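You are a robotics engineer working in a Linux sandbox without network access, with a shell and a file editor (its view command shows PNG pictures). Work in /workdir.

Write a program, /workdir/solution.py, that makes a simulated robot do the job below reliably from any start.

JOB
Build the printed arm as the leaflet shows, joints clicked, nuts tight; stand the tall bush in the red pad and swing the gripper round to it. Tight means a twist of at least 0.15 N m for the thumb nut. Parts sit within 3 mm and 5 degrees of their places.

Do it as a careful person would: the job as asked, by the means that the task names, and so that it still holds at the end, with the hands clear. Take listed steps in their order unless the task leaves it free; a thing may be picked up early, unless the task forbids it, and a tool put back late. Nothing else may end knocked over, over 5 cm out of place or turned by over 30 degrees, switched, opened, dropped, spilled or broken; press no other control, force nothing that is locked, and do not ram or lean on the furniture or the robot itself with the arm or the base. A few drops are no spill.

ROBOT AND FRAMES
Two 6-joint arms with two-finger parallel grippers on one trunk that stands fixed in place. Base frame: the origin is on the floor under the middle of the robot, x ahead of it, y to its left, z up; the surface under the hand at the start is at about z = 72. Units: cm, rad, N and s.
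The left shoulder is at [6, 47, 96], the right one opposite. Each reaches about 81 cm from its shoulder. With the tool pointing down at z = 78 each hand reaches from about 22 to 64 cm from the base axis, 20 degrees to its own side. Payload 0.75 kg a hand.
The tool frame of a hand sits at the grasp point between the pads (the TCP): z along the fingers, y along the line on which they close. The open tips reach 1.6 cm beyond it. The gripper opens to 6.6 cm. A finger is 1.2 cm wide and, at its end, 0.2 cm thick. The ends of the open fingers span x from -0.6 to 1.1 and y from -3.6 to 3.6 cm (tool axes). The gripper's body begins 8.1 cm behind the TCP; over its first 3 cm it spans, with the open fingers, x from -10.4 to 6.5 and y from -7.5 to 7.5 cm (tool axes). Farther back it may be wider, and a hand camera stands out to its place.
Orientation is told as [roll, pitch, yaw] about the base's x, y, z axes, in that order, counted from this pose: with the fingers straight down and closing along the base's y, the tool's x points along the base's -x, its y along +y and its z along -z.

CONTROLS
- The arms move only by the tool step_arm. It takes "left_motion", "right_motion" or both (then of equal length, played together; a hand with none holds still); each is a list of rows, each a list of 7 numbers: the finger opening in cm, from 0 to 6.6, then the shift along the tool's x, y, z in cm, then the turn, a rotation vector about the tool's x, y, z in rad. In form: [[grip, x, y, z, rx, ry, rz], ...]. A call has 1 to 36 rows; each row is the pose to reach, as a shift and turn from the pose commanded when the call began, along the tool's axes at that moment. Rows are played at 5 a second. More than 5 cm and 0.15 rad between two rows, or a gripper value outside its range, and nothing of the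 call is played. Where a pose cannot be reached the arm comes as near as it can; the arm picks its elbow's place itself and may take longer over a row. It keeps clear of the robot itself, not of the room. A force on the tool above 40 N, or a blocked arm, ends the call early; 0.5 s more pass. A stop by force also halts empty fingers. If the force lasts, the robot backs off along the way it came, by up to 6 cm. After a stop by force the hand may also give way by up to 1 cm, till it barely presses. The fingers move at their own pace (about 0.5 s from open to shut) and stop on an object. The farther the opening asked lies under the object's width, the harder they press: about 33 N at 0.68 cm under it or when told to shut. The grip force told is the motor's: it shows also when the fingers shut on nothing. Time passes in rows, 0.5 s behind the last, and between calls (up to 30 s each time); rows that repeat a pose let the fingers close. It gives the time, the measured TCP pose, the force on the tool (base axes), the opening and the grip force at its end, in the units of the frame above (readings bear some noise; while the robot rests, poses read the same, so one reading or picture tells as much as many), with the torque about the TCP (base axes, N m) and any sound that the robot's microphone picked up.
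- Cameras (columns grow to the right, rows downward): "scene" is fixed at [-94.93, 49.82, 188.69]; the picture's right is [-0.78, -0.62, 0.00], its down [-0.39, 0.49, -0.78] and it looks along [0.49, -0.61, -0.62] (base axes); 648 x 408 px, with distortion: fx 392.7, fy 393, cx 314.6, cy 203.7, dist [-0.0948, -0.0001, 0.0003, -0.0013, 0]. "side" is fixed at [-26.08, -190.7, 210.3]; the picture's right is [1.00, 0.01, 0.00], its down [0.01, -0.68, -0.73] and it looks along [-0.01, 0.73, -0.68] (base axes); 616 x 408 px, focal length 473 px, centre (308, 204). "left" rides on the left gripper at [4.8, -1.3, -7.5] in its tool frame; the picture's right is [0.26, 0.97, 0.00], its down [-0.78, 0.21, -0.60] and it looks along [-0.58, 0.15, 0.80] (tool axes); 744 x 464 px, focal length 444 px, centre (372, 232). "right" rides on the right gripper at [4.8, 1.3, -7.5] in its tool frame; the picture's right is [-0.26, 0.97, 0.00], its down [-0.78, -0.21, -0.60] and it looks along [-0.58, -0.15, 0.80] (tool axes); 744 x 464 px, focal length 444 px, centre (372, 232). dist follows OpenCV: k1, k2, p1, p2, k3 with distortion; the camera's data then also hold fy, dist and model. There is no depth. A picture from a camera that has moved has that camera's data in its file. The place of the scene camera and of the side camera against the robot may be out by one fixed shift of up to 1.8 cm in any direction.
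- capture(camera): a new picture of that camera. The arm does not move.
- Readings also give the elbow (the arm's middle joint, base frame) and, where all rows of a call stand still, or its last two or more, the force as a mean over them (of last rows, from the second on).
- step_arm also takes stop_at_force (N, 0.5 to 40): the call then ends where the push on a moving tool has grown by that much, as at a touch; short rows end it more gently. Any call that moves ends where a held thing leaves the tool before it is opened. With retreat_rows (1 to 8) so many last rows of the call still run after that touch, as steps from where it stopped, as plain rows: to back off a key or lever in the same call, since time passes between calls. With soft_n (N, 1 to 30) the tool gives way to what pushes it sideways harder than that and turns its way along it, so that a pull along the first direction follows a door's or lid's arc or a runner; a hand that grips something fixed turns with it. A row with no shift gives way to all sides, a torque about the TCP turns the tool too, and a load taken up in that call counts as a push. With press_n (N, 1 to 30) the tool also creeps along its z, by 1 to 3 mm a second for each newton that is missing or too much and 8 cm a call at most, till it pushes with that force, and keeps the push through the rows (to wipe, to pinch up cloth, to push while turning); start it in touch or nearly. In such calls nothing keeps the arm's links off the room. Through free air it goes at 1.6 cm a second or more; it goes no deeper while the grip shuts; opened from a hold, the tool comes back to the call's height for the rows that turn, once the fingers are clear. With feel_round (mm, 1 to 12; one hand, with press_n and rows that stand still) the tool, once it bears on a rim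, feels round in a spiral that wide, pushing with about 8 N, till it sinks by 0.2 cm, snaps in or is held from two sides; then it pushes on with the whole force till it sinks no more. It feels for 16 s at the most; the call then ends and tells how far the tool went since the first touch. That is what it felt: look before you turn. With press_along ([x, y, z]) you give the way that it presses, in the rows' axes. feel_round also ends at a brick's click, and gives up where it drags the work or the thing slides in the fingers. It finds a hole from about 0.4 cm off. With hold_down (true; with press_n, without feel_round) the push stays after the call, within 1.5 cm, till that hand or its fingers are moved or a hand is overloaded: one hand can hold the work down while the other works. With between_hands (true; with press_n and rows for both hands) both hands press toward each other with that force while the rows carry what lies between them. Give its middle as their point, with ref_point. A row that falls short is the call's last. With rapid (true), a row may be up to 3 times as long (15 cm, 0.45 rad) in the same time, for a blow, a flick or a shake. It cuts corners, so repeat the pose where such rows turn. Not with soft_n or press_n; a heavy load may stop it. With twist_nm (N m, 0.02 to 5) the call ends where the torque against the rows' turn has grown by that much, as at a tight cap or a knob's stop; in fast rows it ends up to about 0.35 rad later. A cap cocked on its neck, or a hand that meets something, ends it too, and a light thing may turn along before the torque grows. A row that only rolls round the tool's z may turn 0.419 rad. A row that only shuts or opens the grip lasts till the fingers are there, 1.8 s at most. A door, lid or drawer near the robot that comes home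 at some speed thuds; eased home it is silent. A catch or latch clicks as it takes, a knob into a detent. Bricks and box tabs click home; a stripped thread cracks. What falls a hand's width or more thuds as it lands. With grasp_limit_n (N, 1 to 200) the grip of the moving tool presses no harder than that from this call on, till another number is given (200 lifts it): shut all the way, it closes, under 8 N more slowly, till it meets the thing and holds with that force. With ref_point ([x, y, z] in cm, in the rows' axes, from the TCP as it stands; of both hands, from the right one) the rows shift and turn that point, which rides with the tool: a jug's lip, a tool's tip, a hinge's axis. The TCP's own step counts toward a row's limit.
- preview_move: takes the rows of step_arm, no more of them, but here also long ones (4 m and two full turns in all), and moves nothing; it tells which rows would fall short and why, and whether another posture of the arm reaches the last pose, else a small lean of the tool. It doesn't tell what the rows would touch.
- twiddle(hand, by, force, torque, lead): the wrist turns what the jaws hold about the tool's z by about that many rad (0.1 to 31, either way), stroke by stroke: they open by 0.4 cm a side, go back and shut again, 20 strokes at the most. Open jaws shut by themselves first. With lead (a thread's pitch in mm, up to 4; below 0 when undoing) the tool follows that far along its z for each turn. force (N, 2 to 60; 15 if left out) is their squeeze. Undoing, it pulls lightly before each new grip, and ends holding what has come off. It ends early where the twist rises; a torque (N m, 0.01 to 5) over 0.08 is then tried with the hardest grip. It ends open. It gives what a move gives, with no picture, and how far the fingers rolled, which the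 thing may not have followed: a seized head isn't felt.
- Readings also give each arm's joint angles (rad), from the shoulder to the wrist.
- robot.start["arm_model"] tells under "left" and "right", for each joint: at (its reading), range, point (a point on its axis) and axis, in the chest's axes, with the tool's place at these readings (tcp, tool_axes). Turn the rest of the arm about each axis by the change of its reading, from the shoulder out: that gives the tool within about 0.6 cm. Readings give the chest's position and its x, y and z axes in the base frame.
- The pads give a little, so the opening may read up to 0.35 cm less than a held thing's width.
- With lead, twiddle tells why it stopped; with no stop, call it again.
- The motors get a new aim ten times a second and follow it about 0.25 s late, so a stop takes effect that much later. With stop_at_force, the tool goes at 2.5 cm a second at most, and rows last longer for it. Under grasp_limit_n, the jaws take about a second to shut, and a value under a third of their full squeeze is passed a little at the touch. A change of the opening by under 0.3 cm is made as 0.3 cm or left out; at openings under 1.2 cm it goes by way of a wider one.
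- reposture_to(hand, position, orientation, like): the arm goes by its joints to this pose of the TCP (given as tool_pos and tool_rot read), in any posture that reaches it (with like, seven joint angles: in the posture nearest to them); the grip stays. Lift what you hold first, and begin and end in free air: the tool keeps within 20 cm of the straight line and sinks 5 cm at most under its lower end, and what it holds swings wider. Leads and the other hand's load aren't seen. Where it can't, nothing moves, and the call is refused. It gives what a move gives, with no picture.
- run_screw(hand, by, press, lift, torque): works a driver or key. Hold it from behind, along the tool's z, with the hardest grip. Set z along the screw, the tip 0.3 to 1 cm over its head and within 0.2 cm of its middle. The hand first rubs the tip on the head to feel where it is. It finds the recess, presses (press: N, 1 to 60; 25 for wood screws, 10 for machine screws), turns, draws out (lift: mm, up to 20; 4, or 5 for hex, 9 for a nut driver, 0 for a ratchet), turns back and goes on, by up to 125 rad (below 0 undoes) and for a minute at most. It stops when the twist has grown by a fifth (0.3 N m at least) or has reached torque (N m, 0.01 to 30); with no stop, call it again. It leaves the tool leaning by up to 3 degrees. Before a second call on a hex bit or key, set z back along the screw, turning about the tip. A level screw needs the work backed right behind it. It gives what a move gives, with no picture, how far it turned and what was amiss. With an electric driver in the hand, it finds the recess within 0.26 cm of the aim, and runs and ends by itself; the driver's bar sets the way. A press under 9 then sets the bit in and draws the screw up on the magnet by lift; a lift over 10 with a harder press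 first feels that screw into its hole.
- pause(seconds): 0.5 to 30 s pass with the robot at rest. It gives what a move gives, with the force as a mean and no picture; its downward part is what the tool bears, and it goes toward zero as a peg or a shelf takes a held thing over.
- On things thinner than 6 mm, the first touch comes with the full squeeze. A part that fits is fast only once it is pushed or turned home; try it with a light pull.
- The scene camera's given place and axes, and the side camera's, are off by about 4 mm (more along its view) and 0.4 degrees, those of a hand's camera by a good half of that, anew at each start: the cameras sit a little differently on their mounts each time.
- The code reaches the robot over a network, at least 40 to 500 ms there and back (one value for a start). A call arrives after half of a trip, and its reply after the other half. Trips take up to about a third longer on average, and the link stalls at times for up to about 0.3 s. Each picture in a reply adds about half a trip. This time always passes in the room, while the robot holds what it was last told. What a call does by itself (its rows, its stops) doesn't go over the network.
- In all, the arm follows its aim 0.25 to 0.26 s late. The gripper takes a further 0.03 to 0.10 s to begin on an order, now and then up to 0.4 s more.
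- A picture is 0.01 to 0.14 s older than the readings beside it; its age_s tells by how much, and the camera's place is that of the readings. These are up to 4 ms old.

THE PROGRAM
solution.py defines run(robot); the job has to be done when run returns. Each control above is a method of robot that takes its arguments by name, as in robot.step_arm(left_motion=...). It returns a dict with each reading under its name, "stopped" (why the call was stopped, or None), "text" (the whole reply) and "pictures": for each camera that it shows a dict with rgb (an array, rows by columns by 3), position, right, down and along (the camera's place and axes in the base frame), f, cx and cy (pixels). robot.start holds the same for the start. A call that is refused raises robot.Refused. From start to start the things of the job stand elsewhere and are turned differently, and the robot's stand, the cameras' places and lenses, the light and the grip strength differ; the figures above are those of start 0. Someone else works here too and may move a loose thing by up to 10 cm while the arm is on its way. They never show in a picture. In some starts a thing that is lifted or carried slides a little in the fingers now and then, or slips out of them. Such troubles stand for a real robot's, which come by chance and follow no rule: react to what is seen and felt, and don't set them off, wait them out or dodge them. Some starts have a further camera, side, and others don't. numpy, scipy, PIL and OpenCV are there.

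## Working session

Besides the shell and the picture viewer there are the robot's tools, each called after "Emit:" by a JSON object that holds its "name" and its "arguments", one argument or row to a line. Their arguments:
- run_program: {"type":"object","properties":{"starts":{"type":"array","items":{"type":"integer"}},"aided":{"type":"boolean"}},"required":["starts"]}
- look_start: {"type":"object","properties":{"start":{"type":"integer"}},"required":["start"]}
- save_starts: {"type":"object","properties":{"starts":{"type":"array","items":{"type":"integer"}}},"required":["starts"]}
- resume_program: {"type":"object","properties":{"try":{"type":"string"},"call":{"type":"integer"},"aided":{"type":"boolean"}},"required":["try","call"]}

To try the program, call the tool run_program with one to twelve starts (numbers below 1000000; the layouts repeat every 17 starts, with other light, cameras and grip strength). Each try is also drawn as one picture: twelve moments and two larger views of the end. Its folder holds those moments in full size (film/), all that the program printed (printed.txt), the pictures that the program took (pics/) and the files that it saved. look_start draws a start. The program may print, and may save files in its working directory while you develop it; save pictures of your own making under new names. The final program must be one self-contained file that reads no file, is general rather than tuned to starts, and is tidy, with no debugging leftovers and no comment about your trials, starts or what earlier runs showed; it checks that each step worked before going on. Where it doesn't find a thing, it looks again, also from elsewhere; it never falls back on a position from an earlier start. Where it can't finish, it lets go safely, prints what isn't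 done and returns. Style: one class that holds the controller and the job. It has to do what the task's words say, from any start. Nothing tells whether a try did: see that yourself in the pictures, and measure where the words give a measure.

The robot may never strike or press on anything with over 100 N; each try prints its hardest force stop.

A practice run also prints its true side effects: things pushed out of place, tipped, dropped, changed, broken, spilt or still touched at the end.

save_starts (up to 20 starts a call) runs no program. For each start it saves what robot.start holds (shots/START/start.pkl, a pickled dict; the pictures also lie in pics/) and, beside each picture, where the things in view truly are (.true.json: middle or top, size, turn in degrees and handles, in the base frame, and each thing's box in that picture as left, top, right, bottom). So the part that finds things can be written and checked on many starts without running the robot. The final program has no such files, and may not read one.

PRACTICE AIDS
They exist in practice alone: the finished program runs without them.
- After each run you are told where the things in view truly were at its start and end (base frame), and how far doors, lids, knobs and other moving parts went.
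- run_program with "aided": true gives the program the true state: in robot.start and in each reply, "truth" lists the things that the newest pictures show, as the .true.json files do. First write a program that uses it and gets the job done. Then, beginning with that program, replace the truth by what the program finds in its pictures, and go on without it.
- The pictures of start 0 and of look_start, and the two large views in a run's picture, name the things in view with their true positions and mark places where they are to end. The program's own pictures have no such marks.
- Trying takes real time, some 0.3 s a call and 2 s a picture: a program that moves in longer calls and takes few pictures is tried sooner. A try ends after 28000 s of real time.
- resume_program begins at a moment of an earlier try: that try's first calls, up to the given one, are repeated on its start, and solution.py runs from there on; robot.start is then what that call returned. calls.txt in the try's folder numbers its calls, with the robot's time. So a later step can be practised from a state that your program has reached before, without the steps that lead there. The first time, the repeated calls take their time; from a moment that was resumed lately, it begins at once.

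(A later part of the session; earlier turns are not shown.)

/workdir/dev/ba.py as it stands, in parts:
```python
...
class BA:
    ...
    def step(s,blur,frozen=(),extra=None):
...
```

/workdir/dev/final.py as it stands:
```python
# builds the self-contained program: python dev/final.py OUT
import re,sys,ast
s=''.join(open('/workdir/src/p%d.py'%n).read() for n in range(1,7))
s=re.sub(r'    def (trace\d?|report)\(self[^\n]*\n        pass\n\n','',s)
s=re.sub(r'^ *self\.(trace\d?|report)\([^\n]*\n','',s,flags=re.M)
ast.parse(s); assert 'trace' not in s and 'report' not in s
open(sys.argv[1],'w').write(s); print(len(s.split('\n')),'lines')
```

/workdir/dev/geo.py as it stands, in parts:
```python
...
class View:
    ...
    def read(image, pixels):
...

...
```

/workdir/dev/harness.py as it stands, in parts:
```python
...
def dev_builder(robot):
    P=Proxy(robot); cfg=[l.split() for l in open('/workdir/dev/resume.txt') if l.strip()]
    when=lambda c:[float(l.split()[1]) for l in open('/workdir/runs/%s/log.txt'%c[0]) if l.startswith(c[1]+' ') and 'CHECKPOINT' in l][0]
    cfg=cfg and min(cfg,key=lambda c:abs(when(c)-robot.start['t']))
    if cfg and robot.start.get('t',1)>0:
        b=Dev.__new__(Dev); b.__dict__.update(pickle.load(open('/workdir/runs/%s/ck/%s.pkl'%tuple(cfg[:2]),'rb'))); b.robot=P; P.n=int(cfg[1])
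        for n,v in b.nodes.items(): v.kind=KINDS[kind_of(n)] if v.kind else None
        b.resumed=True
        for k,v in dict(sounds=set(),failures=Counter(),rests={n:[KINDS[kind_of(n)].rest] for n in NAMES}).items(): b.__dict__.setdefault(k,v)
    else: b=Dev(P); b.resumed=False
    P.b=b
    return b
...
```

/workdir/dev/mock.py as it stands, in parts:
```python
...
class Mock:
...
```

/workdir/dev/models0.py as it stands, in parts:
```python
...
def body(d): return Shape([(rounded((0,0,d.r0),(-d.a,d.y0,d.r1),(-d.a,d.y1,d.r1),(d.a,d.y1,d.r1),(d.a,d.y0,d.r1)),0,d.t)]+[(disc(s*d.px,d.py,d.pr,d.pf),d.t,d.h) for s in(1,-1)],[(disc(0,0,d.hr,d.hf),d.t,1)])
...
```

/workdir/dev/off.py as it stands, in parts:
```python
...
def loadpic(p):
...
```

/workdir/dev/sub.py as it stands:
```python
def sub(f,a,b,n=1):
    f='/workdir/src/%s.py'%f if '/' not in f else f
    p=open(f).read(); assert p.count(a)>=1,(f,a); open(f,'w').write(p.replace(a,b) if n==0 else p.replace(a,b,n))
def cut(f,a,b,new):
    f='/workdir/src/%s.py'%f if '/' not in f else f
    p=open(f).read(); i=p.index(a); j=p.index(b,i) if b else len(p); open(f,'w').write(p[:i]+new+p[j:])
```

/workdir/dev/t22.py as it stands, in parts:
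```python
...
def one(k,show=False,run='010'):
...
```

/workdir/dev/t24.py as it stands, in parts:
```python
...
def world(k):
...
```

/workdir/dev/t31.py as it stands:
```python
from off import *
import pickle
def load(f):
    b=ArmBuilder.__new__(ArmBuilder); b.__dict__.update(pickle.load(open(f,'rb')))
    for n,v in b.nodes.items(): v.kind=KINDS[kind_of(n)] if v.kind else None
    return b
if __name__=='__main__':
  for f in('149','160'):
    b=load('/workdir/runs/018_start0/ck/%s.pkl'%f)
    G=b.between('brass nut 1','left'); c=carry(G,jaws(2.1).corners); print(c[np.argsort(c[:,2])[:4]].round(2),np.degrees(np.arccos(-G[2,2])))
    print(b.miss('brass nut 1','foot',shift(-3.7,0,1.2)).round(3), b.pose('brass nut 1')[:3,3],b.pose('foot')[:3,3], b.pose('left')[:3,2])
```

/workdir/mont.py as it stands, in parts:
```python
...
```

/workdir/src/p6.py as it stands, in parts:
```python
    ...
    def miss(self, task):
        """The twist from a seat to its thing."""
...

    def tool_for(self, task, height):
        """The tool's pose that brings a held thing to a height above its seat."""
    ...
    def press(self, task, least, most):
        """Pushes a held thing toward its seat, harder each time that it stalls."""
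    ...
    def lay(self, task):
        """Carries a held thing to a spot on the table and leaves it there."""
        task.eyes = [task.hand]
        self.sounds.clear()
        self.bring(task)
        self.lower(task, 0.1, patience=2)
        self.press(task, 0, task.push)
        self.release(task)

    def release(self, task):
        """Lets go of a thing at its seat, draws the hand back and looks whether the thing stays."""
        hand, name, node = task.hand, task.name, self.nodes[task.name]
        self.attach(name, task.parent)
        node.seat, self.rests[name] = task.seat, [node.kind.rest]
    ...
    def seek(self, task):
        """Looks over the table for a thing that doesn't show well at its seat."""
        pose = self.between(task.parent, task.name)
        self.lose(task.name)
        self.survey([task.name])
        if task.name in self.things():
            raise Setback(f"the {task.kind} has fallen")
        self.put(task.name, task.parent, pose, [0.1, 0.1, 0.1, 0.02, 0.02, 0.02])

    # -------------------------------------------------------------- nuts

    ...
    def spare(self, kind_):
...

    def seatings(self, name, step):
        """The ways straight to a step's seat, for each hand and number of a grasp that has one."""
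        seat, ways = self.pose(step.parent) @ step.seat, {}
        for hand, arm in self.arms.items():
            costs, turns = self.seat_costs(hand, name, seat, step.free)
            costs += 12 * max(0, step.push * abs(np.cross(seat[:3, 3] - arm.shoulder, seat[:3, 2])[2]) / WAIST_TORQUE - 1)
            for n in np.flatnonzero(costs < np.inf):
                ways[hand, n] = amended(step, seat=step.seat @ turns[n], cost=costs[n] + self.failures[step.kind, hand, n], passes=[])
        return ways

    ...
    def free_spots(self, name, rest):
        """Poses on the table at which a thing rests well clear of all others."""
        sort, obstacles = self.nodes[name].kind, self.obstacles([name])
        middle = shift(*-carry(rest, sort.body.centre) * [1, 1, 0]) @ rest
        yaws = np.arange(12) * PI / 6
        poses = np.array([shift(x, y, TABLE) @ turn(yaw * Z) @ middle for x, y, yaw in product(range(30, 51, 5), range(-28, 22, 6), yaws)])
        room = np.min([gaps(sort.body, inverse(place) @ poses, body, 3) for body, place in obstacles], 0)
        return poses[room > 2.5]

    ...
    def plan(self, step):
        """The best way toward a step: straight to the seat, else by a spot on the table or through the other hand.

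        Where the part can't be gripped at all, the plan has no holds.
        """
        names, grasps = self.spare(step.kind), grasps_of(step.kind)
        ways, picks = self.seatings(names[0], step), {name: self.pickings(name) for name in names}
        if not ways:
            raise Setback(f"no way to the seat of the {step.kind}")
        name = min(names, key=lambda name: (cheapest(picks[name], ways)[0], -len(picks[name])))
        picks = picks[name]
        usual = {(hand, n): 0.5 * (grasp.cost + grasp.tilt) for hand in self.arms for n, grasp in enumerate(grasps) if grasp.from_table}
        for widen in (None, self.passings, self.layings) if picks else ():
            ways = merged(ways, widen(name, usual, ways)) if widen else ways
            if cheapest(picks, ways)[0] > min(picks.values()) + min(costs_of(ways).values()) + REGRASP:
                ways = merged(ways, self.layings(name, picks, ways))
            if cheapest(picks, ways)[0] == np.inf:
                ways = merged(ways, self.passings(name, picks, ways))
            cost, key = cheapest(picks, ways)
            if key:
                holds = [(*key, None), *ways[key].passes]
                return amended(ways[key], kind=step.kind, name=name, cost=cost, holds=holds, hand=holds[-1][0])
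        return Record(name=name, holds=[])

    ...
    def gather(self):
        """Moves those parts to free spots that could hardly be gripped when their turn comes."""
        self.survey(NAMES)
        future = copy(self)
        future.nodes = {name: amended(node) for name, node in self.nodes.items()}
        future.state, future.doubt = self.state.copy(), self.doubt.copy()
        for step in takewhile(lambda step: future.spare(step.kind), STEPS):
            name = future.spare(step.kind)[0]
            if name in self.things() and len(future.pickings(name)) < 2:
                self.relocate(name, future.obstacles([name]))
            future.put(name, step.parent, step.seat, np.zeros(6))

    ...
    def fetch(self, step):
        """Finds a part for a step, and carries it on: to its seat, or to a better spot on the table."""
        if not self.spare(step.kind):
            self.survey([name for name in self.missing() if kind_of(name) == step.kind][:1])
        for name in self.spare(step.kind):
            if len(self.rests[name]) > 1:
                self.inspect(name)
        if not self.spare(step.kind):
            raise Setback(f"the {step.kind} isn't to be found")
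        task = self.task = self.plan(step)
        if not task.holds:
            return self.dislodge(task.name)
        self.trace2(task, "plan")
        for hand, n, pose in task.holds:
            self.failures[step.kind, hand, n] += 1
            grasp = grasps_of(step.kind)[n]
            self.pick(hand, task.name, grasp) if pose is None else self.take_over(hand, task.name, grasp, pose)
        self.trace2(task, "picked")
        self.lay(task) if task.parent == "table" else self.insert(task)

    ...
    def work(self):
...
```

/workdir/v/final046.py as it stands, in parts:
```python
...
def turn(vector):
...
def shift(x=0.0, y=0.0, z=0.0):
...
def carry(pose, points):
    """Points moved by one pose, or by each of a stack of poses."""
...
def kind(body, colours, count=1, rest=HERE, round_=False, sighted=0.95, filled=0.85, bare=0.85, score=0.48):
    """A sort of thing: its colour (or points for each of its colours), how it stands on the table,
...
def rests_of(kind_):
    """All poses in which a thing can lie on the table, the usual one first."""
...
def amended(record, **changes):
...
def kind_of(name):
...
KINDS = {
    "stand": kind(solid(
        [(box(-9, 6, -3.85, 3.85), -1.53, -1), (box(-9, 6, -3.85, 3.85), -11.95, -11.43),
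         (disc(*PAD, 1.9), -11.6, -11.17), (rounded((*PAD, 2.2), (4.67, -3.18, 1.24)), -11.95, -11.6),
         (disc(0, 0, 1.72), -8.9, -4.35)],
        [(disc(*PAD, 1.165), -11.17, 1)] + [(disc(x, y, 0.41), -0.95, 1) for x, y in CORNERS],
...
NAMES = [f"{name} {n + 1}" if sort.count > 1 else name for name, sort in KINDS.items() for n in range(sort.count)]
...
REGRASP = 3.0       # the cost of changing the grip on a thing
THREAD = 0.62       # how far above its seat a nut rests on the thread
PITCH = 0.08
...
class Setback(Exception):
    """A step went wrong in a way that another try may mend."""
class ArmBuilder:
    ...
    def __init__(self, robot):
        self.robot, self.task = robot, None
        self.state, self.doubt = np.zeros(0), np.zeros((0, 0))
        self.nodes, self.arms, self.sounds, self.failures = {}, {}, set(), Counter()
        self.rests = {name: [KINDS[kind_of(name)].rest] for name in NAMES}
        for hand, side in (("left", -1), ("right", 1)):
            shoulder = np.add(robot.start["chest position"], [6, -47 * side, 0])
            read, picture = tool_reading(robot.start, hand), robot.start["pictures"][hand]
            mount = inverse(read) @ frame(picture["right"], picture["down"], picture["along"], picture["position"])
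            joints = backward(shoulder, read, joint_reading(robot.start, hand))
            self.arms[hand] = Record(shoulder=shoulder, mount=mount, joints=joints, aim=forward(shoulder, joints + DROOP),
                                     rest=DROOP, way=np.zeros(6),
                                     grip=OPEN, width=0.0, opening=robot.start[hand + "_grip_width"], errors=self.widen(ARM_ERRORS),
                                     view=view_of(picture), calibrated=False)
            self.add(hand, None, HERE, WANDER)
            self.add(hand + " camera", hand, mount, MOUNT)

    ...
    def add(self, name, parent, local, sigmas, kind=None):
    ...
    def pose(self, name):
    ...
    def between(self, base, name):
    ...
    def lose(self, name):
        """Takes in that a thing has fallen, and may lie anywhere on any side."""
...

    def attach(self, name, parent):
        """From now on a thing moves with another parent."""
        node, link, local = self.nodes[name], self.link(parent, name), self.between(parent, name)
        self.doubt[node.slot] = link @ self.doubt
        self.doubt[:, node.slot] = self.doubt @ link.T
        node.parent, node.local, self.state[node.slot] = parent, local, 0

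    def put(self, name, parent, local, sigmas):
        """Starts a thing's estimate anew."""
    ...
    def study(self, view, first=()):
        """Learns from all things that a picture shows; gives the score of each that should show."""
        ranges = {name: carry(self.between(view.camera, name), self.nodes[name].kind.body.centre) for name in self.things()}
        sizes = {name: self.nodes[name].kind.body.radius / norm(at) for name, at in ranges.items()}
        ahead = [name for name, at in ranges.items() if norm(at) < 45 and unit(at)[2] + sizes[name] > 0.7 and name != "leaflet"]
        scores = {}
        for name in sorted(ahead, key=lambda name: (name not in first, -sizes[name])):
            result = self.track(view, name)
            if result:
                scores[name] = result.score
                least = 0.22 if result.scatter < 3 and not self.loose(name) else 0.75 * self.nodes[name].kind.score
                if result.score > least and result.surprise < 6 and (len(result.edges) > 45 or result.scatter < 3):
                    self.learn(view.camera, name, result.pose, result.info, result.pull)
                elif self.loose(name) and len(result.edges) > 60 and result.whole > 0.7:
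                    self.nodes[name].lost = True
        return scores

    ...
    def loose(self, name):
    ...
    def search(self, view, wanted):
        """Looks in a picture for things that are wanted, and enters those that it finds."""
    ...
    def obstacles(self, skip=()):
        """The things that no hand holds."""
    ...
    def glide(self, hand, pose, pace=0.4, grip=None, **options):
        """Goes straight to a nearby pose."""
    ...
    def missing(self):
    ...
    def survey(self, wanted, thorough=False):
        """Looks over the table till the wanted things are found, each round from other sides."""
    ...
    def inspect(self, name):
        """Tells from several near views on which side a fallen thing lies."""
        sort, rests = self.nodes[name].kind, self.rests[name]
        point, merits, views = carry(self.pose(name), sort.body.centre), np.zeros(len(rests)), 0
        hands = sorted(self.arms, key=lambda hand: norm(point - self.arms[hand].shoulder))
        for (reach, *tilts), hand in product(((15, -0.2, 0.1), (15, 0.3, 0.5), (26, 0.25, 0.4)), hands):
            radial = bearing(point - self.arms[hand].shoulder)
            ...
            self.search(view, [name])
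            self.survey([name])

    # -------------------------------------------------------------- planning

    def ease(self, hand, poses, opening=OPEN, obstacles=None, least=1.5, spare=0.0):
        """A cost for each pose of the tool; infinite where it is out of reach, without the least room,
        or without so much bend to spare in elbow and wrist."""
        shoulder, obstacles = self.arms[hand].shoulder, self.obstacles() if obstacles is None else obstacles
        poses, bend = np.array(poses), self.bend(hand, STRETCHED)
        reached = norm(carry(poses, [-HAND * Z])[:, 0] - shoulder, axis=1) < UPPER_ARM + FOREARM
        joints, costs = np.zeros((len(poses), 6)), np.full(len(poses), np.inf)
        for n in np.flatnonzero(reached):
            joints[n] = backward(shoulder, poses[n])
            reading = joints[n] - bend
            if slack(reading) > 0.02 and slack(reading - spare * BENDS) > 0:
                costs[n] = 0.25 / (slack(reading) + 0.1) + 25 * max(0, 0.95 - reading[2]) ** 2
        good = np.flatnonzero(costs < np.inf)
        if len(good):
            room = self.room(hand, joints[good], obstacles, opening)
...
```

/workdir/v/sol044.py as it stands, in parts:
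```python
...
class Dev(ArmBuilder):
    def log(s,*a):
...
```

```bash
cd /workdir; sed -n 1,118p src/p4.py
```

```text
    # -------------------------------------------------------------- moving

    def listen(self, reply):
        self.sounds |= {sound for sound in ("snap", "pop", "thud") if sound in reply["text"]}
        return reply

    def take(self, reply):
        for hand, arm in self.arms.items():
            self.moved(hand, tool_reading(reply, hand), joint_reading(reply, hand))
            arm.opening = max(0.0, reply[hand + "_grip_width"])
        return self.listen(reply)

    def lead(self, hand):
        """How far the command of each joint lies ahead of its reading."""
        arm = self.arms[hand]
        return backward(arm.shoulder, arm.aim, arm.joints) - arm.joints

    def play(self, hand, poses, grip=None, touching=False, **options):
        """Commands the tool through poses.

        way tells to which side of its friction each joint is loaded, and rest is the lead of its
        command that would hold it in the middle.
        """
        arm = self.arms[hand]
        grips = np.broadcast_to(arm.grip if grip is None else grip, len(poses))
        rows = [[float(g), *map(float, twist_of(inverse(arm.aim) @ pose))] for g, pose in zip(grips, poses)]
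        for step in np.diff(along(arm.shoulder, [arm.aim, *poses], arm.joints), axis=0):
            arm.way = np.clip(arm.way + step / FRICTION, -1, 1)
        reply = self.take(self.robot.step_arm(**{hand + "_motion": rows}, **options))
        arm.grip, arm.aim = grips[-1], poses[-1]
        astray = norm(tool_reading(reply, hand)[:3, 3] - arm.aim[:3, 3]) > 6 and not touching and not reply["stopped"]
        if reply["stopped"] or astray:
            arm.aim, arm.rest, arm.way = tool_reading(reply, hand), DROOP, np.clip(-DROOP / FRICTION, -1, 1)
        elif "out of reach" in reply["text"]:
            arm.aim, reply["stopped"] = forward(arm.shoulder, arm.joints + arm.rest + arm.way * FRICTION), "out of reach"
        elif not touching:
            arm.rest = np.clip(self.lead(hand) - arm.way * FRICTION, DROOP - 0.035, DROOP + 0.035)
        for name in self.held(hand):
            if "left the tool" in reply["text"] or arm.opening < max(arm.width - 0.6, 0.15):
                self.lose(name)
                raise Setback(f"the {kind_of(name)} slipped out of the {hand} hand")
        if astray:
            raise Setback(f"the {hand} arm didn't get where it was sent")
        return reply

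    def follow(self, hand, corners, pace=1.0, grip=None, **options):
        """Commands the joints along straight lines through corners, starting and ending gently."""
        arm = self.arms[hand]
        path = densify([backward(arm.shoulder, arm.aim, arm.joints), *corners], 0.02)
        poses = chain(arm.shoulder, path)[-1]
        steps = np.array([twist_of(step) for step in inverse(poses[:-1]) @ poses[1:]])
        cost = np.max([norm(steps[:, :3], axis=1) / 4, norm(steps[:, 3:], axis=1) / 0.125,
                       np.abs(np.diff(path, axis=0)).max(1) / 0.2], 0)
        cost = np.r_[0, np.cumsum(cost + 1e-9)] / pace
        count = int(cost[-1] + min(2, 3 * cost[-1])) + 1
        speeds = np.minimum(np.minimum(np.arange(count) + 1, count - np.arange(count)), 3)
        marks = cost[-1] * np.cumsum(speeds) / speeds.sum()
        poses = chain(arm.shoulder, np.array([np.interp(marks, cost, angles) for angles in path.T]).T)[-1]
        if grip is not None and grip != arm.grip:
            poses = np.r_[[arm.aim], poses]
        for part in np.array_split(poses, 1 + (len(poses) - 1) // 35):
            reply = self.play(hand, part, grip, **options)
            if reply["stopped"]:
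                break
        return reply

    def reading_for(self, hand, joints):
        return joints - self.bend(hand, joints - self.bend(hand, joints))

    def obstacles(self, skip=()):
        """The things that no hand holds."""
        names = [name for name in self.things() if name not in skip and self.root(name) not in self.arms]
        return [(PLATFORM, HERE)] + [(self.nodes[name].kind.body, self.pose(name)) for name in names]

    def held(self, hand):
        return [name for name in self.things() if self.nodes[name].parent == hand]

    def load(self, hand):
        """What a hand holds, with its pose in the tool's frame."""
        return [(self.nodes[name].kind.body, self.between(hand, name)) for name in self.held(hand)]

    def room(self, hand, joints, obstacles, opening=None, load=(), enough=2.5):
        """For a stack of true joint angles, the arm's least distance from the table and from obstacles."""
        frames = chain(self.arms[hand].shoulder, joints)
        opening = self.arms[hand].opening if opening is None else opening
        parts = [(jaws(round(opening, 1)), frames[-1], 0.0), (palm(hand), frames[-1], 0.6), (LINK, frames[3], 1.0)]
        room = np.full(len(frames[0]), enough)
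        for body, poses, spare in parts + [(body, frames[-1] @ held, 0.0) for body, held in load]:
            room = np.minimum(room, carry(poses, body.corners)[..., 2].min(1) - TABLE - spare)
            middles = carry(poses, [body.centre])[:, 0]
            for other, place in obstacles:
                if norm(middles - carry(place, other.centre), axis=1).min() < body.radius + other.radius + enough:
                    room = np.minimum(room, gaps(body, inverse(place) @ poses, other, enough + spare) - spare)
        return room

    def other_arm(self, hand):
        other = OTHER[hand]
        return self.arm_bodies(other) + [(body, self.pose(other) @ held) for body, held in self.load(other)]

    def route(self, hand, goal, opening):
        """Corners of a free way to true joint angles, or None."""
        shoulder, start = self.arms[hand].shoulder, self.joints(hand)
        obstacles, load = self.obstacles() + self.other_arm(hand), self.load(hand)
        ends = [forward(shoulder, joints) for joints in (start, goal)]
        least = self.room(hand, np.array([start, goal]), obstacles, opening, load)

        @lru_cache(maxsize=None)
        def free(first, last, slope):
            path = densify([first, last], 0.04)
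            places = chain(shoulder, path)[-1][:, :3, 3]
            needed = [room - 0.2 + slope * norm(places - end[:3, 3], axis=1) for room, end in zip(least, ends)]
            return np.all(self.room(hand, path, obstacles, opening, load) >= np.minimum(np.min(needed, 0), 11 * slope))

        def exits(pose, joints, slope):
            away = [shift(z=rise) @ pose @ shift(z=-back) for rise, back in ((0, 7), (7, 0), (8, 8), (16, 5), (24, 12), (12, 18))]
            away += [shift(*6 * unit(np.array(way))) @ pose for way in product((-1, 0, 1), (-1, 0, 1), (0.2, 1)) if slope < 0.2]
            return [joints] + [q for q in (backward(shoulder, pose, joints) for pose in away) if slack(q) > 0]
```

```bash
cd /workdir; cat > dev/t68.py <<'E'
from t31 import *
import glob,os,re
for pre in sys.argv[1:]:
  for d in sorted(glob.glob('/workdir/runs/%s*'%pre)):
    L=open(d+'/log.txt').read().split('\n'); out=[]; hub=None
    for i,l in enumerate(L):
        m=re.search(r' released \[([^\]]*)\].* hub (\S+) \[([^\]]*)\] y(\S+) t(\S+)',l)
        if m and 'CHECKPOINT' in L[i+1]:
            name=L[i+1].split('released ')[-1]; c=np.array([float(x) for x in m[3].split(',')])
            if name=='foot' and c[2]>80: hub=c
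            if c[2]>76 and name in('motor','upper arm','forearm','body','finger 1','finger 2') and hub is not None:
                b=load(d+'/ck/%s.pkl'%L[i+1].split()[0]); P=b.pose(name); H=b.between('hub',name)
                a=np.radians(-75+float(m[2])); dd=c-hub; al=dd[0]*np.cos(a)+dd[1]*np.sin(a)
                cs=carry(P,b.nodes[name].kind.body.corners); e=carry(H,b.nodes[name].kind.body.centre)
                par={'upper arm':'motor','forearm':'upper arm','body':'forearm'}.get(name)
                out.append('%s %s%+.1f (%.2f/%.2f)'%(name[:2],'[%+.1f]'%np.degrees(b.pose(par)[2,0]) if par else '',np.degrees(P[2,0]),e[0],al))
    print(d[-3:],' '.join(out))
E
cd dev; python t68.py 044 038 2>&1 | cut -c1-260
```

```text
105 mo -0.5 (-0.12/0.03) up [+0.1]-0.3 (4.49/4.50) fo [-0.5]-0.3 (10.65/10.63) bo [-0.4]+0.7 (12.08/12.04) fi +0.4 (14.19/14.10) fi -0.3 (10.00/9.84)
106 
107 mo +0.2 (-0.07/0.01) up [+0.6]-0.3 (4.44/4.46) fo [-0.2]-0.9 (10.49/10.51) bo [-0.9]-0.5 (11.79/11.79) fi -0.5 (13.83/13.85) fi +0.1 (9.66/9.68)
108 mo -0.8 (-0.04/-0.01) up [-0.1]-0.5 (4.55/4.54) fo [-0.5]-0.5 (10.65/10.67) bo [-0.6]-0.5 (12.01/11.97) fi -1.7 (14.00/13.97) fi -1.0 (9.85/9.79)
109 mo -0.7 (-0.08/-0.00) up [+0.6]+0.2 (4.39/4.39) fo [+0.4]-0.5 (10.56/10.59)
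110 mo -0.6 (-0.17/0.02) up [-0.1]-1.9 (4.35/4.45) fo [-1.6]-3.1 (10.21/10.24) bo [-3.1]-3.3 (11.26/11.23) fi -3.9 (13.06/13.03) fi -4.4 (8.88/8.78)
111 mo -0.3 (-0.06/-0.01) up [-0.0]-0.6 (4.55/4.54) fo [-0.6]-1.4 (10.59/10.58) bo [-1.4]-1.2 (11.83/11.73) fi -1.2 (13.79/13.84) fi -0.8 (9.58/9.58)
112 mo -0.2 (-0.09/0.00) up [+0.2]-0.4 (4.46/4.44) fo [-0.4]-0.8 (10.56/10.61) bo [-0.9]-1.4 (11.89/11.78) fi -2.5 (13.79/13.73) fi -1.7 (9.62/9.62)
113 mo +0.6 (-0.06/-0.01) up [-0.1]+0.2 (4.54/4.56) fo [+0.1]-0.6 (10.68/10.66) bo [-0.7]-0.3 (12.10/11.97) fi -1.3 (14.12/14.07) fi +0.0 (9.94/9.89)
114 mo -0.1 (-0.12/-0.02) up [-0.3]-1.0 (4.41/4.41) fo [-0.9]-1.7 (10.42/10.40) bo [-1.8]-1.6 (11.66/11.61) fi -2.8 (13.61/13.61) fi -2.2 (9.41/9.30)
115 mo +0.3 (-0.08/0.09) up [+0.1]-0.5 (4.49/4.53) fo [-0.6]-1.3 (10.55/10.63) bo [-1.6]-1.7 (11.83/11.86) fi -2.6 (13.71/13.76) fi -2.4 (9.53/9.59)
116 mo -0.4 (-0.09/-0.09) up [+1.3]-0.1 (4.39/4.30) fo [+0.0]-0.3 (10.55/10.45) bo [-0.5]-0.8 (11.95/11.77) fi -0.6 (14.00/13.79) fi -0.6 (9.75/9.62)
t12 mo -0.1 (-0.13/-0.01) up [+0.8]-0.8 (4.45/4.44) fo [-0.8]-1.1 (10.52/10.50) bo [-1.1]-1.4 (11.81/11.73) fi -2.0 (13.73/13.74)
t13 mo +0.2 (-0.12/-0.01) up [+0.1]-1.1 (4.42/4.39) fo [-1.0]-1.6 (10.43/10.38) bo [-1.6]-1.7 (11.72/11.63) fi -2.4 (13.63/13.61) fi -2.7 (9.46/9.39)
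t14 mo +0.1 (-0.10/-0.00)
t15 mo -0.6 (-0.11/-0.02) up [+0.7]+0.1 (4.48/4.54) fo [+0.4]-0.1 (10.71/10.77) bo [-0.0]+0.8 (12.22/12.19) fi +0.9 (14.36/14.24) fi +0.6 (10.16/10.11)
t16 
t17 mo +0.2 (-0.04/0.00) up [-0.3]-1.2 (4.40/4.37) fo [-1.1]-1.5 (10.38/10.36) bo [-1.5]-1.7 (11.60/11.55) fi -1.7 (13.54/13.48) fi -1.8 (9.33/9.21)
t18 mo -0.3 (-0.07/0.09) up [+0.0]-0.2 (4.37/4.42) fo [+0.0]+0.1 (10.58/10.68) bo [+0.1]+0.4 (12.01/12.04) fi +0.3 (14.10/14.14) fi +0.2 (9.86/9.91)
t19 mo -0.1 (-0.11/0.01) up [-0.1]-0.2 (4.38/4.41) fo [-0.0]-0.7 (10.54/10.56) bo [-0.4]-0.2 (11.95/11.95) fi -0.2 (14.01/13.91) fi -0.2 (9.82/9.72)
t20 
t21 mo -0.7 (-0.13/-0.01) up [+0.1]-0.2 (4.46/4.53) fo [-0.3]-1.0 (10.58/10.53) bo [-1.2]-1.9 (11.93/11.89) fi -1.8 (13.87/13.84) fi -2.4 (9.67/9.55)
t24 mo -1.0 (-0.06/-0.01) up [+0.5]+0.0 (4.43/4.44) fo [+0.3]-0.9 (10.56/10.55) bo [-1.0]-1.4 (11.87/11.90) fi -2.2 (13.81/13.77) fi -1.9 (9.61/9.65)
t26 mo -1.0 (-0.00/0.06) up [-0.3]-0.7 (4.52/4.58) fo [-0.7]-1.2 (10.58/10.71) bo [-1.4]-1.2 (11.90/11.89) fi -1.9 (13.88/13.86) fi -1.1 (9.69/9.76)
```

```bash
cd /workdir/dev; cat > ed3.py <<'E'
from sub import *
sub('p2','''THREAD = 0.62 ''','''SAG = 0.009         # by how much a link sinks about its peg while it is pressed home
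THREAD = 0.62 ''')
sub('p3','''        self.rests = {name: [KINDS[kind_of(name)].rest] for name in NAMES}
''','''        self.rests = {name: [KINDS[kind_of(name)].rest] for name in NAMES}
        self.unfound, self.taken = ["leaflet"], []
''')
sub('p3','''result.whole > 0.7:
                    self.nodes[name].lost = True
''','''result.whole > 0.7:
                    self.mislay(name)
''')
sub('p3','''    def attach(self, name, parent):''','''    def mislay(self, name):
        """Takes in that a loose thing isn't where it was; if another has fallen, that may have knocked it over."""
        self.nodes[name].lost = True
        if any(len(rests) > 1 for rests in self.rests.values()):
            self.lose(name)

    def attach(self, name, parent):''')
sub('p5','''            self.survey([name])

    # -------------------------------------------------------------- planning''','''            self.survey([name])

    def roll_call(self, needed=None):
        """Looks for the parts that have gone missing, on any side if need be, and inspects those that have fallen.

        A part that wasn't found the last time is only looked for again when its kind is needed.
        """
        wanted = [name for name in NAMES if name not in self.unfound or kind_of(name) == needed]
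        for _ in range(2):
            self.survey(wanted)
            for name in wanted:
                if name in self.missing():
                    self.rests[name] = rests_of(kind_of(name))
                elif self.loose(name) and len(self.rests[name]) > 1:
                    self.inspect(name)
        self.unfound = self.missing()

    # -------------------------------------------------------------- planning''')
cut('p6','''        if not self.spare(step.kind):
            self.survey([name for name in self.missing() if kind_of(name) == step.kind][:1])''','''        if not self.spare(step.kind):
            raise Setback(f"the {step.kind} isn't''','''        self.roll_call(step.kind)
''')
sub('p6','''        self.survey(NAMES)
        future = copy(self)''','''        self.roll_call()
        future = copy(self)''')
sub('p6','''        """Carries a held thing to a spot on the table and leaves it there."""''','''        """Carries a held thing to a spot on the table and leaves it there, unless it lands on something unseen."""''')
sub('p6','''        self.press(task, 0, task.push)
        self.release(task)
''','''        self.press(task, 0, task.push)
        if self.miss(task)[2] > 0.55:
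            self.taken.append((self.nodes[task.name].kind.body, self.pose(task.name)))
            self.glide(task.hand, shift(z=3) @ self.pose(task.hand))
            raise Setback(f"something lies under the {task.kind}")
        self.release(task)
''')
sub('p6','''        sort, obstacles = self.nodes[name].kind, self.obstacles([name])
        middle = shift''','''        sort, obstacles = self.nodes[name].kind, self.obstacles([name]) + self.taken
        middle = shift''')
sub('p6','''        self.put(task.name, task.parent, pose, [0.1, 0.1, 0.1, 0.02, 0.02, 0.02])
''','''        self.put(task.name, task.parent, pose, [0.1, 0.1, 0.1, 0.02, 0.02, 0.02])
        self.rests[task.name] = [self.nodes[task.name].kind.rest]
''')
sub('p6','''    def seatings(self, name, step):
        """The ways straight to a step's seat, for each hand and number of a grasp that has one."""
        seat, ways = self.pose(step.parent) @ step.seat, {}
''','''    def plumbed(self, step):
        """A step whose seat, if on a level peg, is turned within the joint's play so that the link hangs true."""
        rise, _, upright = (self.pose(step.parent) @ step.seat)[2, :3]
        return step if abs(upright) > 0.5 else amended(step, seat=step.seat @ turn((SAG - np.clip(rise, -0.02, 0.02)) * Z))

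    def seatings(self, name, step):
        """The ways straight to a step's seat, for each hand and number of a grasp that has one."""
        seat, ways = self.pose(step.parent) @ step.seat, {}
''')
sub('p6','''self.seatings(names[0], step), {name''','''self.seatings(names[0], self.plumbed(step)), {name''')
sub('/workdir/dev/harness.py','''failures=Counter(),rests=''','''failures=Counter(),unfound=['leaflet'],taken=[],rests=''')
E
python ed3.py && cd .. && diff -r v/src046 src | head -120; cat dev/off.py | head -20; cat dev/t22.py | head -20
```

```text
diff -r v/src046/p2.py src/p2.py
353a354
> SAG = 0.009         # by how much a link sinks about its peg while it is pressed home
diff -r v/src046/p3.py src/p3.py
36a37
>         self.unfound, self.taken = ["leaflet"], []
131a133,138
>     def mislay(self, name):
>         """Takes in that a loose thing isn't where it was; if another has fallen, that may have knocked it over."""
>         self.nodes[name].lost = True
>         if any(len(rests) > 1 for rests in self.rests.values()):
>             self.lose(name)
> 
215c222
<                     self.nodes[name].lost = True
---
>                     self.mislay(name)
diff -r v/src046/p5.py src/p5.py
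55a56,70
>     def roll_call(self, needed=None):
>         """Looks for the parts that have gone missing, on any side if need be, and inspects those that have fallen.
> 
>         A part that wasn't found the last time is only looked for again when its kind is needed.
>         """
>         wanted = [name for name in NAMES if name not in self.unfound or kind_of(name) == needed]
>         for _ in range(2):
>             self.survey(wanted)
>             for name in wanted:
>                 if name in self.missing():
>                     self.rests[name] = rests_of(kind_of(name))
>                 elif self.loose(name) and len(self.rests[name]) > 1:
>                     self.inspect(name)
>         self.unfound = self.missing()
> 
diff -r v/src046/p6.py src/p6.py
173c173
<         """Carries a held thing to a spot on the table and leaves it there."""
---
>         """Carries a held thing to a spot on the table and leaves it there, unless it lands on something unseen."""
178a179,182
>         if self.miss(task)[2] > 0.55:
>             self.taken.append((self.nodes[task.name].kind.body, self.pose(task.name)))
>             self.glide(task.hand, shift(z=3) @ self.pose(task.hand))
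>             raise Setback(f"something lies under the {task.kind}")
207a212
>         self.rests[task.name] = [self.nodes[task.name].kind.rest]
426a432,436
>     def plumbed(self, step):
>         """A step whose seat, if on a level peg, is turned within the joint's play so that the link hangs true."""
>         rise, _, upright = (self.pose(step.parent) @ step.seat)[2, :3]
>         return step if abs(upright) > 0.5 else amended(step, seat=step.seat @ turn((SAG - np.clip(rise, -0.02, 0.02)) * Z))
> 
473c483
<         sort, obstacles = self.nodes[name].kind, self.obstacles([name])
---
>         sort, obstacles = self.nodes[name].kind, self.obstacles([name]) + self.taken
505c515
<         ways, picks = self.seatings(names[0], step), {name: self.pickings(name) for name in names}
---
>         ways, picks = self.seatings(names[0], self.plumbed(step)), {name: self.pickings(name) for name in names}
527c537
<         self.survey(NAMES)
---
>         self.roll_call()
549,553c559
<         if not self.spare(step.kind):
<             self.survey([name for name in self.missing() if kind_of(name) == step.kind][:1])
<         for name in self.spare(step.kind):
<             if len(self.rests[name]) > 1:
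<                 self.inspect(name)
---
>         self.roll_call(step.kind)
# offline replay helpers
import sys,json,pickle,glob,time,cv2,numpy as np
sys.path.insert(0,'/workdir')
exec(compile(''.join(open('/workdir/src/p%d.py'%i).read() for i in range(1,10) if glob.glob('/workdir/src/p%d.py'%i)),'sol','exec'))
np.set_printoptions(linewidth=200,suppress=True,precision=2)
def loadpic(p):
    c=json.load(open(p[:-4]+'.json')); c['rgb']=cv2.imread(p)[:,:,::-1].copy(); return c
class Fake:
    def __init__(s,start): s.start=start; s.next=None
    def capture(s,camera): return {'pictures':{camera:s.next}}
def overlay(view,results,S=1):
    im=cv2.resize(np.clip(view.smooth,0,255).astype(np.uint8)[:,:,::-1].copy(),None,fx=S,fy=S,interpolation=cv2.INTER_CUBIC)
    for name,r in results:
        if r is None: continue
        px,n,_=edge_terms(view,r.pose,r.edges); o,w=match(view,px,n,1.0)
        for p,ww in zip(px,w): cv2.circle(im,tuple(np.round(((p+.5)*S-.5)*16).astype(int)),12,(255,0,255) if ww>.25 else (0,255,255),-1,cv2.LINE_AA,4)
        cv2.putText(im,'%s %.2f'%(name,r.score),tuple((np.clip(px.mean(0),[0,12],[650,460])*S).astype(int)),0,0.45,(0,0,255),1,cv2.LINE_AA)
    return im
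from off import *
from mont import mont
TN={'foot':'arm foot','motor':'gear motor','clamp':'motor clamp','bush':'tall bush','column':'arm column','bracket':'shoulder bracket','upper arm':'upper arm','forearm':'forearm','cap':'elbow cap','body':'gripper body','finger':'gripper finger','brass nut':'thumb nut','black nut':'thumb nut'}
def truth(k):
    T=[]
    for f in glob.glob('/workdir/shots/%d/pics/*.true.json'%(k%17)): T+=json.load(open(f))['things']
    import re
    return T+EXTRA.get(k%17,[])
EXTRA={10:[dict(name='thumb nut',centre=c,yaw=0) for c in ()]}
def err(T,kind,pose):
    c=carry(pose,KINDS[kind].body.centre); L=[t for t in T if t['name']==TN.get(kind)]
    if not L: return -1,0,np.zeros(3)
    t=min(L,key=lambda t:norm(c-t['centre']))
    return norm(c-t['centre']),0 if KINDS[kind].round else (np.degrees(wrap(bearing(pose[:3,0])-np.radians(t['yaw']))) if kind!='clamp' else np.degrees(wrap(2*(bearing(pose[:3,0])-np.radians(t['yaw'])))/2)),c-t['centre']
ALL=[k+(' %d'%(i+1) if v.count>1 else '') for k,v in KINDS.items() for i in range(v.count) if k not in('hub',)]
class D(ArmBuilder):
    def report(s,view,name,r):
        if r is None: return
        if name.endswith('?'):
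            e=err(s.T,name[:-1],r.place); s.cands.append((name[:-1],r.score,r.inside,r.ring,len(r.edges),e[0],e[1],r.taken,s.k,s.fn))
```

```bash
cd /workdir; cd dev; (time python mock.py 3) 2>&1 | tail -32 | cut -c1-150
```

```text
766 released motor bracket
776 plan clamp bracket
826 released clamp bracket
835 plan black nut 2 bracket
863 released black nut 2 bracket
975 plan black nut 1 bracket
1004 released black nut 1 bracket
1115 plan upper arm motor
1150 released upper arm motor
1160 plan forearm upper arm
1198 released forearm upper arm
1208 plan cap upper arm
1241 released cap upper arm
1251 plan body table
1275 released body table
1275 plan body forearm
1310 released body forearm
1310 plan finger 1 body
1344 released finger 1 body
1344 plan finger 2 body
1377 released finger 2 body
1377 plan bush stand
1403 released bush stand
1403 swing right 1.1 w3.8 t80 r3 span 36 go -44.1 column foot
1417 swing left -8.0 column foot
1417 swing left 1.3 w3.8 t80 r3 span 16 go -8.0 column foot
1431 swing left 0.0 column foot
The arm is built, and its gripper is at the bush.

real	0m48.851s
user	1m16.166s
sys	0m1.066s
```

```bash
cd /workdir; for d in runs/044_* runs/046_*; do echo "$d: $(cat $d/printed.txt | tr '\n' '|' | cut -c1-330)"; done
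```

```text
runs/044_start105: Setback: the bracket slipped out of the left hand|
runs/044_start106: Setback: the bracket slipped out of the left hand|
runs/044_start107: Setback: the foot slipped out of the left hand|Setback: the foot has been moved|
runs/044_start108: 
runs/044_start109: Setback: the body doesn't go on|Setback: the right arm was stopped on its way|Setback: the right arm was stopped on its way|Setback: the right arm was stopped on its way|Setback: the right arm was stopped on its way|Setback: the right arm was stopped on its way|Setback: the right arm was stopped on its way|Setback: the right arm
runs/044_start110: 
runs/044_start111: Setback: the brass nut is gone from its place|
runs/044_start112: Setback: the brass nut is gone from its place|
runs/044_start113: 
runs/044_start114: 
runs/044_start115: 
runs/044_start116: Setback: the body doesn't go on|
runs/046_start117: The arm is built, and its gripper is at the bush.|
runs/046_start118: The arm is built, and its gripper is at the bush.|
runs/046_start119: The arm is built, and its gripper is at the bush.|
runs/046_start120: Setback: the brass nut slipped out of the left hand|Setback: the jaws missed the brass nut|Setback: the jaws missed the brass nut|Setback: the brass nut has been moved|Setback: the column has been moved|Setback: the column isn't to be found|Setback: the column isn't to be found|Setback: the column isn't to be found|Setback: the 
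runs/046_start121: Setback: the motor has been moved|The arm is built, and its gripper is at the bush.|
runs/046_start122: Setback: the foot has been moved|The arm is built, and its gripper is at the bush.|
runs/046_start123: Setback: the column slipped out of the left hand|The arm is built, and its gripper is at the bush.|
runs/046_start124: Setback: the motor slipped out of the right hand|Setback: the motor is gone from its place|The arm is built, and its gripper is at the bush.|
runs/046_start125: The arm is built, and its gripper is at the bush.|
runs/046_start126: The arm is built, and its gripper is at the bush.|
runs/046_start127: The arm is built, and its gripper is at the bush.|
runs/046_start128: Setback: the brass nut has been moved|Setback: the brass nut slipped out of the left hand|Setback: the body doesn't go on|The arm is built, and its gripper is at the bush.|
```

```bash
cd /workdir/dev; cat > mock4.py <<'E'
from mock import *
class M2(M):
    def press(s,t,a,b):
        if t.parent=='table' and not s.taken:
            s.glide(t.hand,s.tool_for(t,1.3)); return
        super().press(t,a,b)
    def inspect(s,n): print('  inspect',n); super().inspect(n); s.rests[n]=s.rests[n][:1]
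b=world(3); b.__class__=M2; b.robot=Mock(b)
for n in NAMES:
    if n not in b.nodes: print('adding',n); b.add(n,'table',shift(30+3*len(n),20-45*(n[-1]=='2')),np.zeros(6),KINDS[kind_of(n)])
b.lose('cap'); b.mislay('clamp'); print(b.missing(),[n for n in NAMES if len(b.rests[n])>1])
b.work()
for n in('upper arm','forearm','body','finger 1','finger 2'): print(n,np.degrees(b.nodes[n].seat[1,0] if n!='upper arm' else b.nodes[n].seat[2,0]).round(2),np.degrees(b.pose(n)[2,0]).round(2))
E
python mock4.py 2>&1 | grep -v "^[0-9]* \(plan\|released\)" | cut -c1-150 | head -40
```

```text
adding black nut 2
['clamp', 'cap'] ['clamp', 'cap']
  inspect clamp
  inspect cap
  ! relocate body right 1.5 w4.2 t20 r0
  inspect body
Setback: something lies under the column
  ! something lies under the column
  inspect column
1325 swing right 1.1 w3.8 t80 r3 span 36 go -43.7 column foot
1339 swing left -7.6 column foot
1339 swing left 1.3 w3.8 t80 r3 span 16 go -7.6 column foot
1353 swing left 0.0 column foot
The arm is built, and its gripper is at the bush.
upper arm 0.64 0.51
forearm 0.01 0.51
body 0.0 0.52
finger 1 -0.0 0.5
finger 2 -0.0 0.48
```

```bash
cd /workdir; python dev/final.py solution.py && cp solution.py v/final047.py && rm -rf v/src047 && cp -r src v/src047 && python -c "import solution; print(solution.run)"
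```

```text
2302 lines
<function run at 0x7f298a0c09a0>
```

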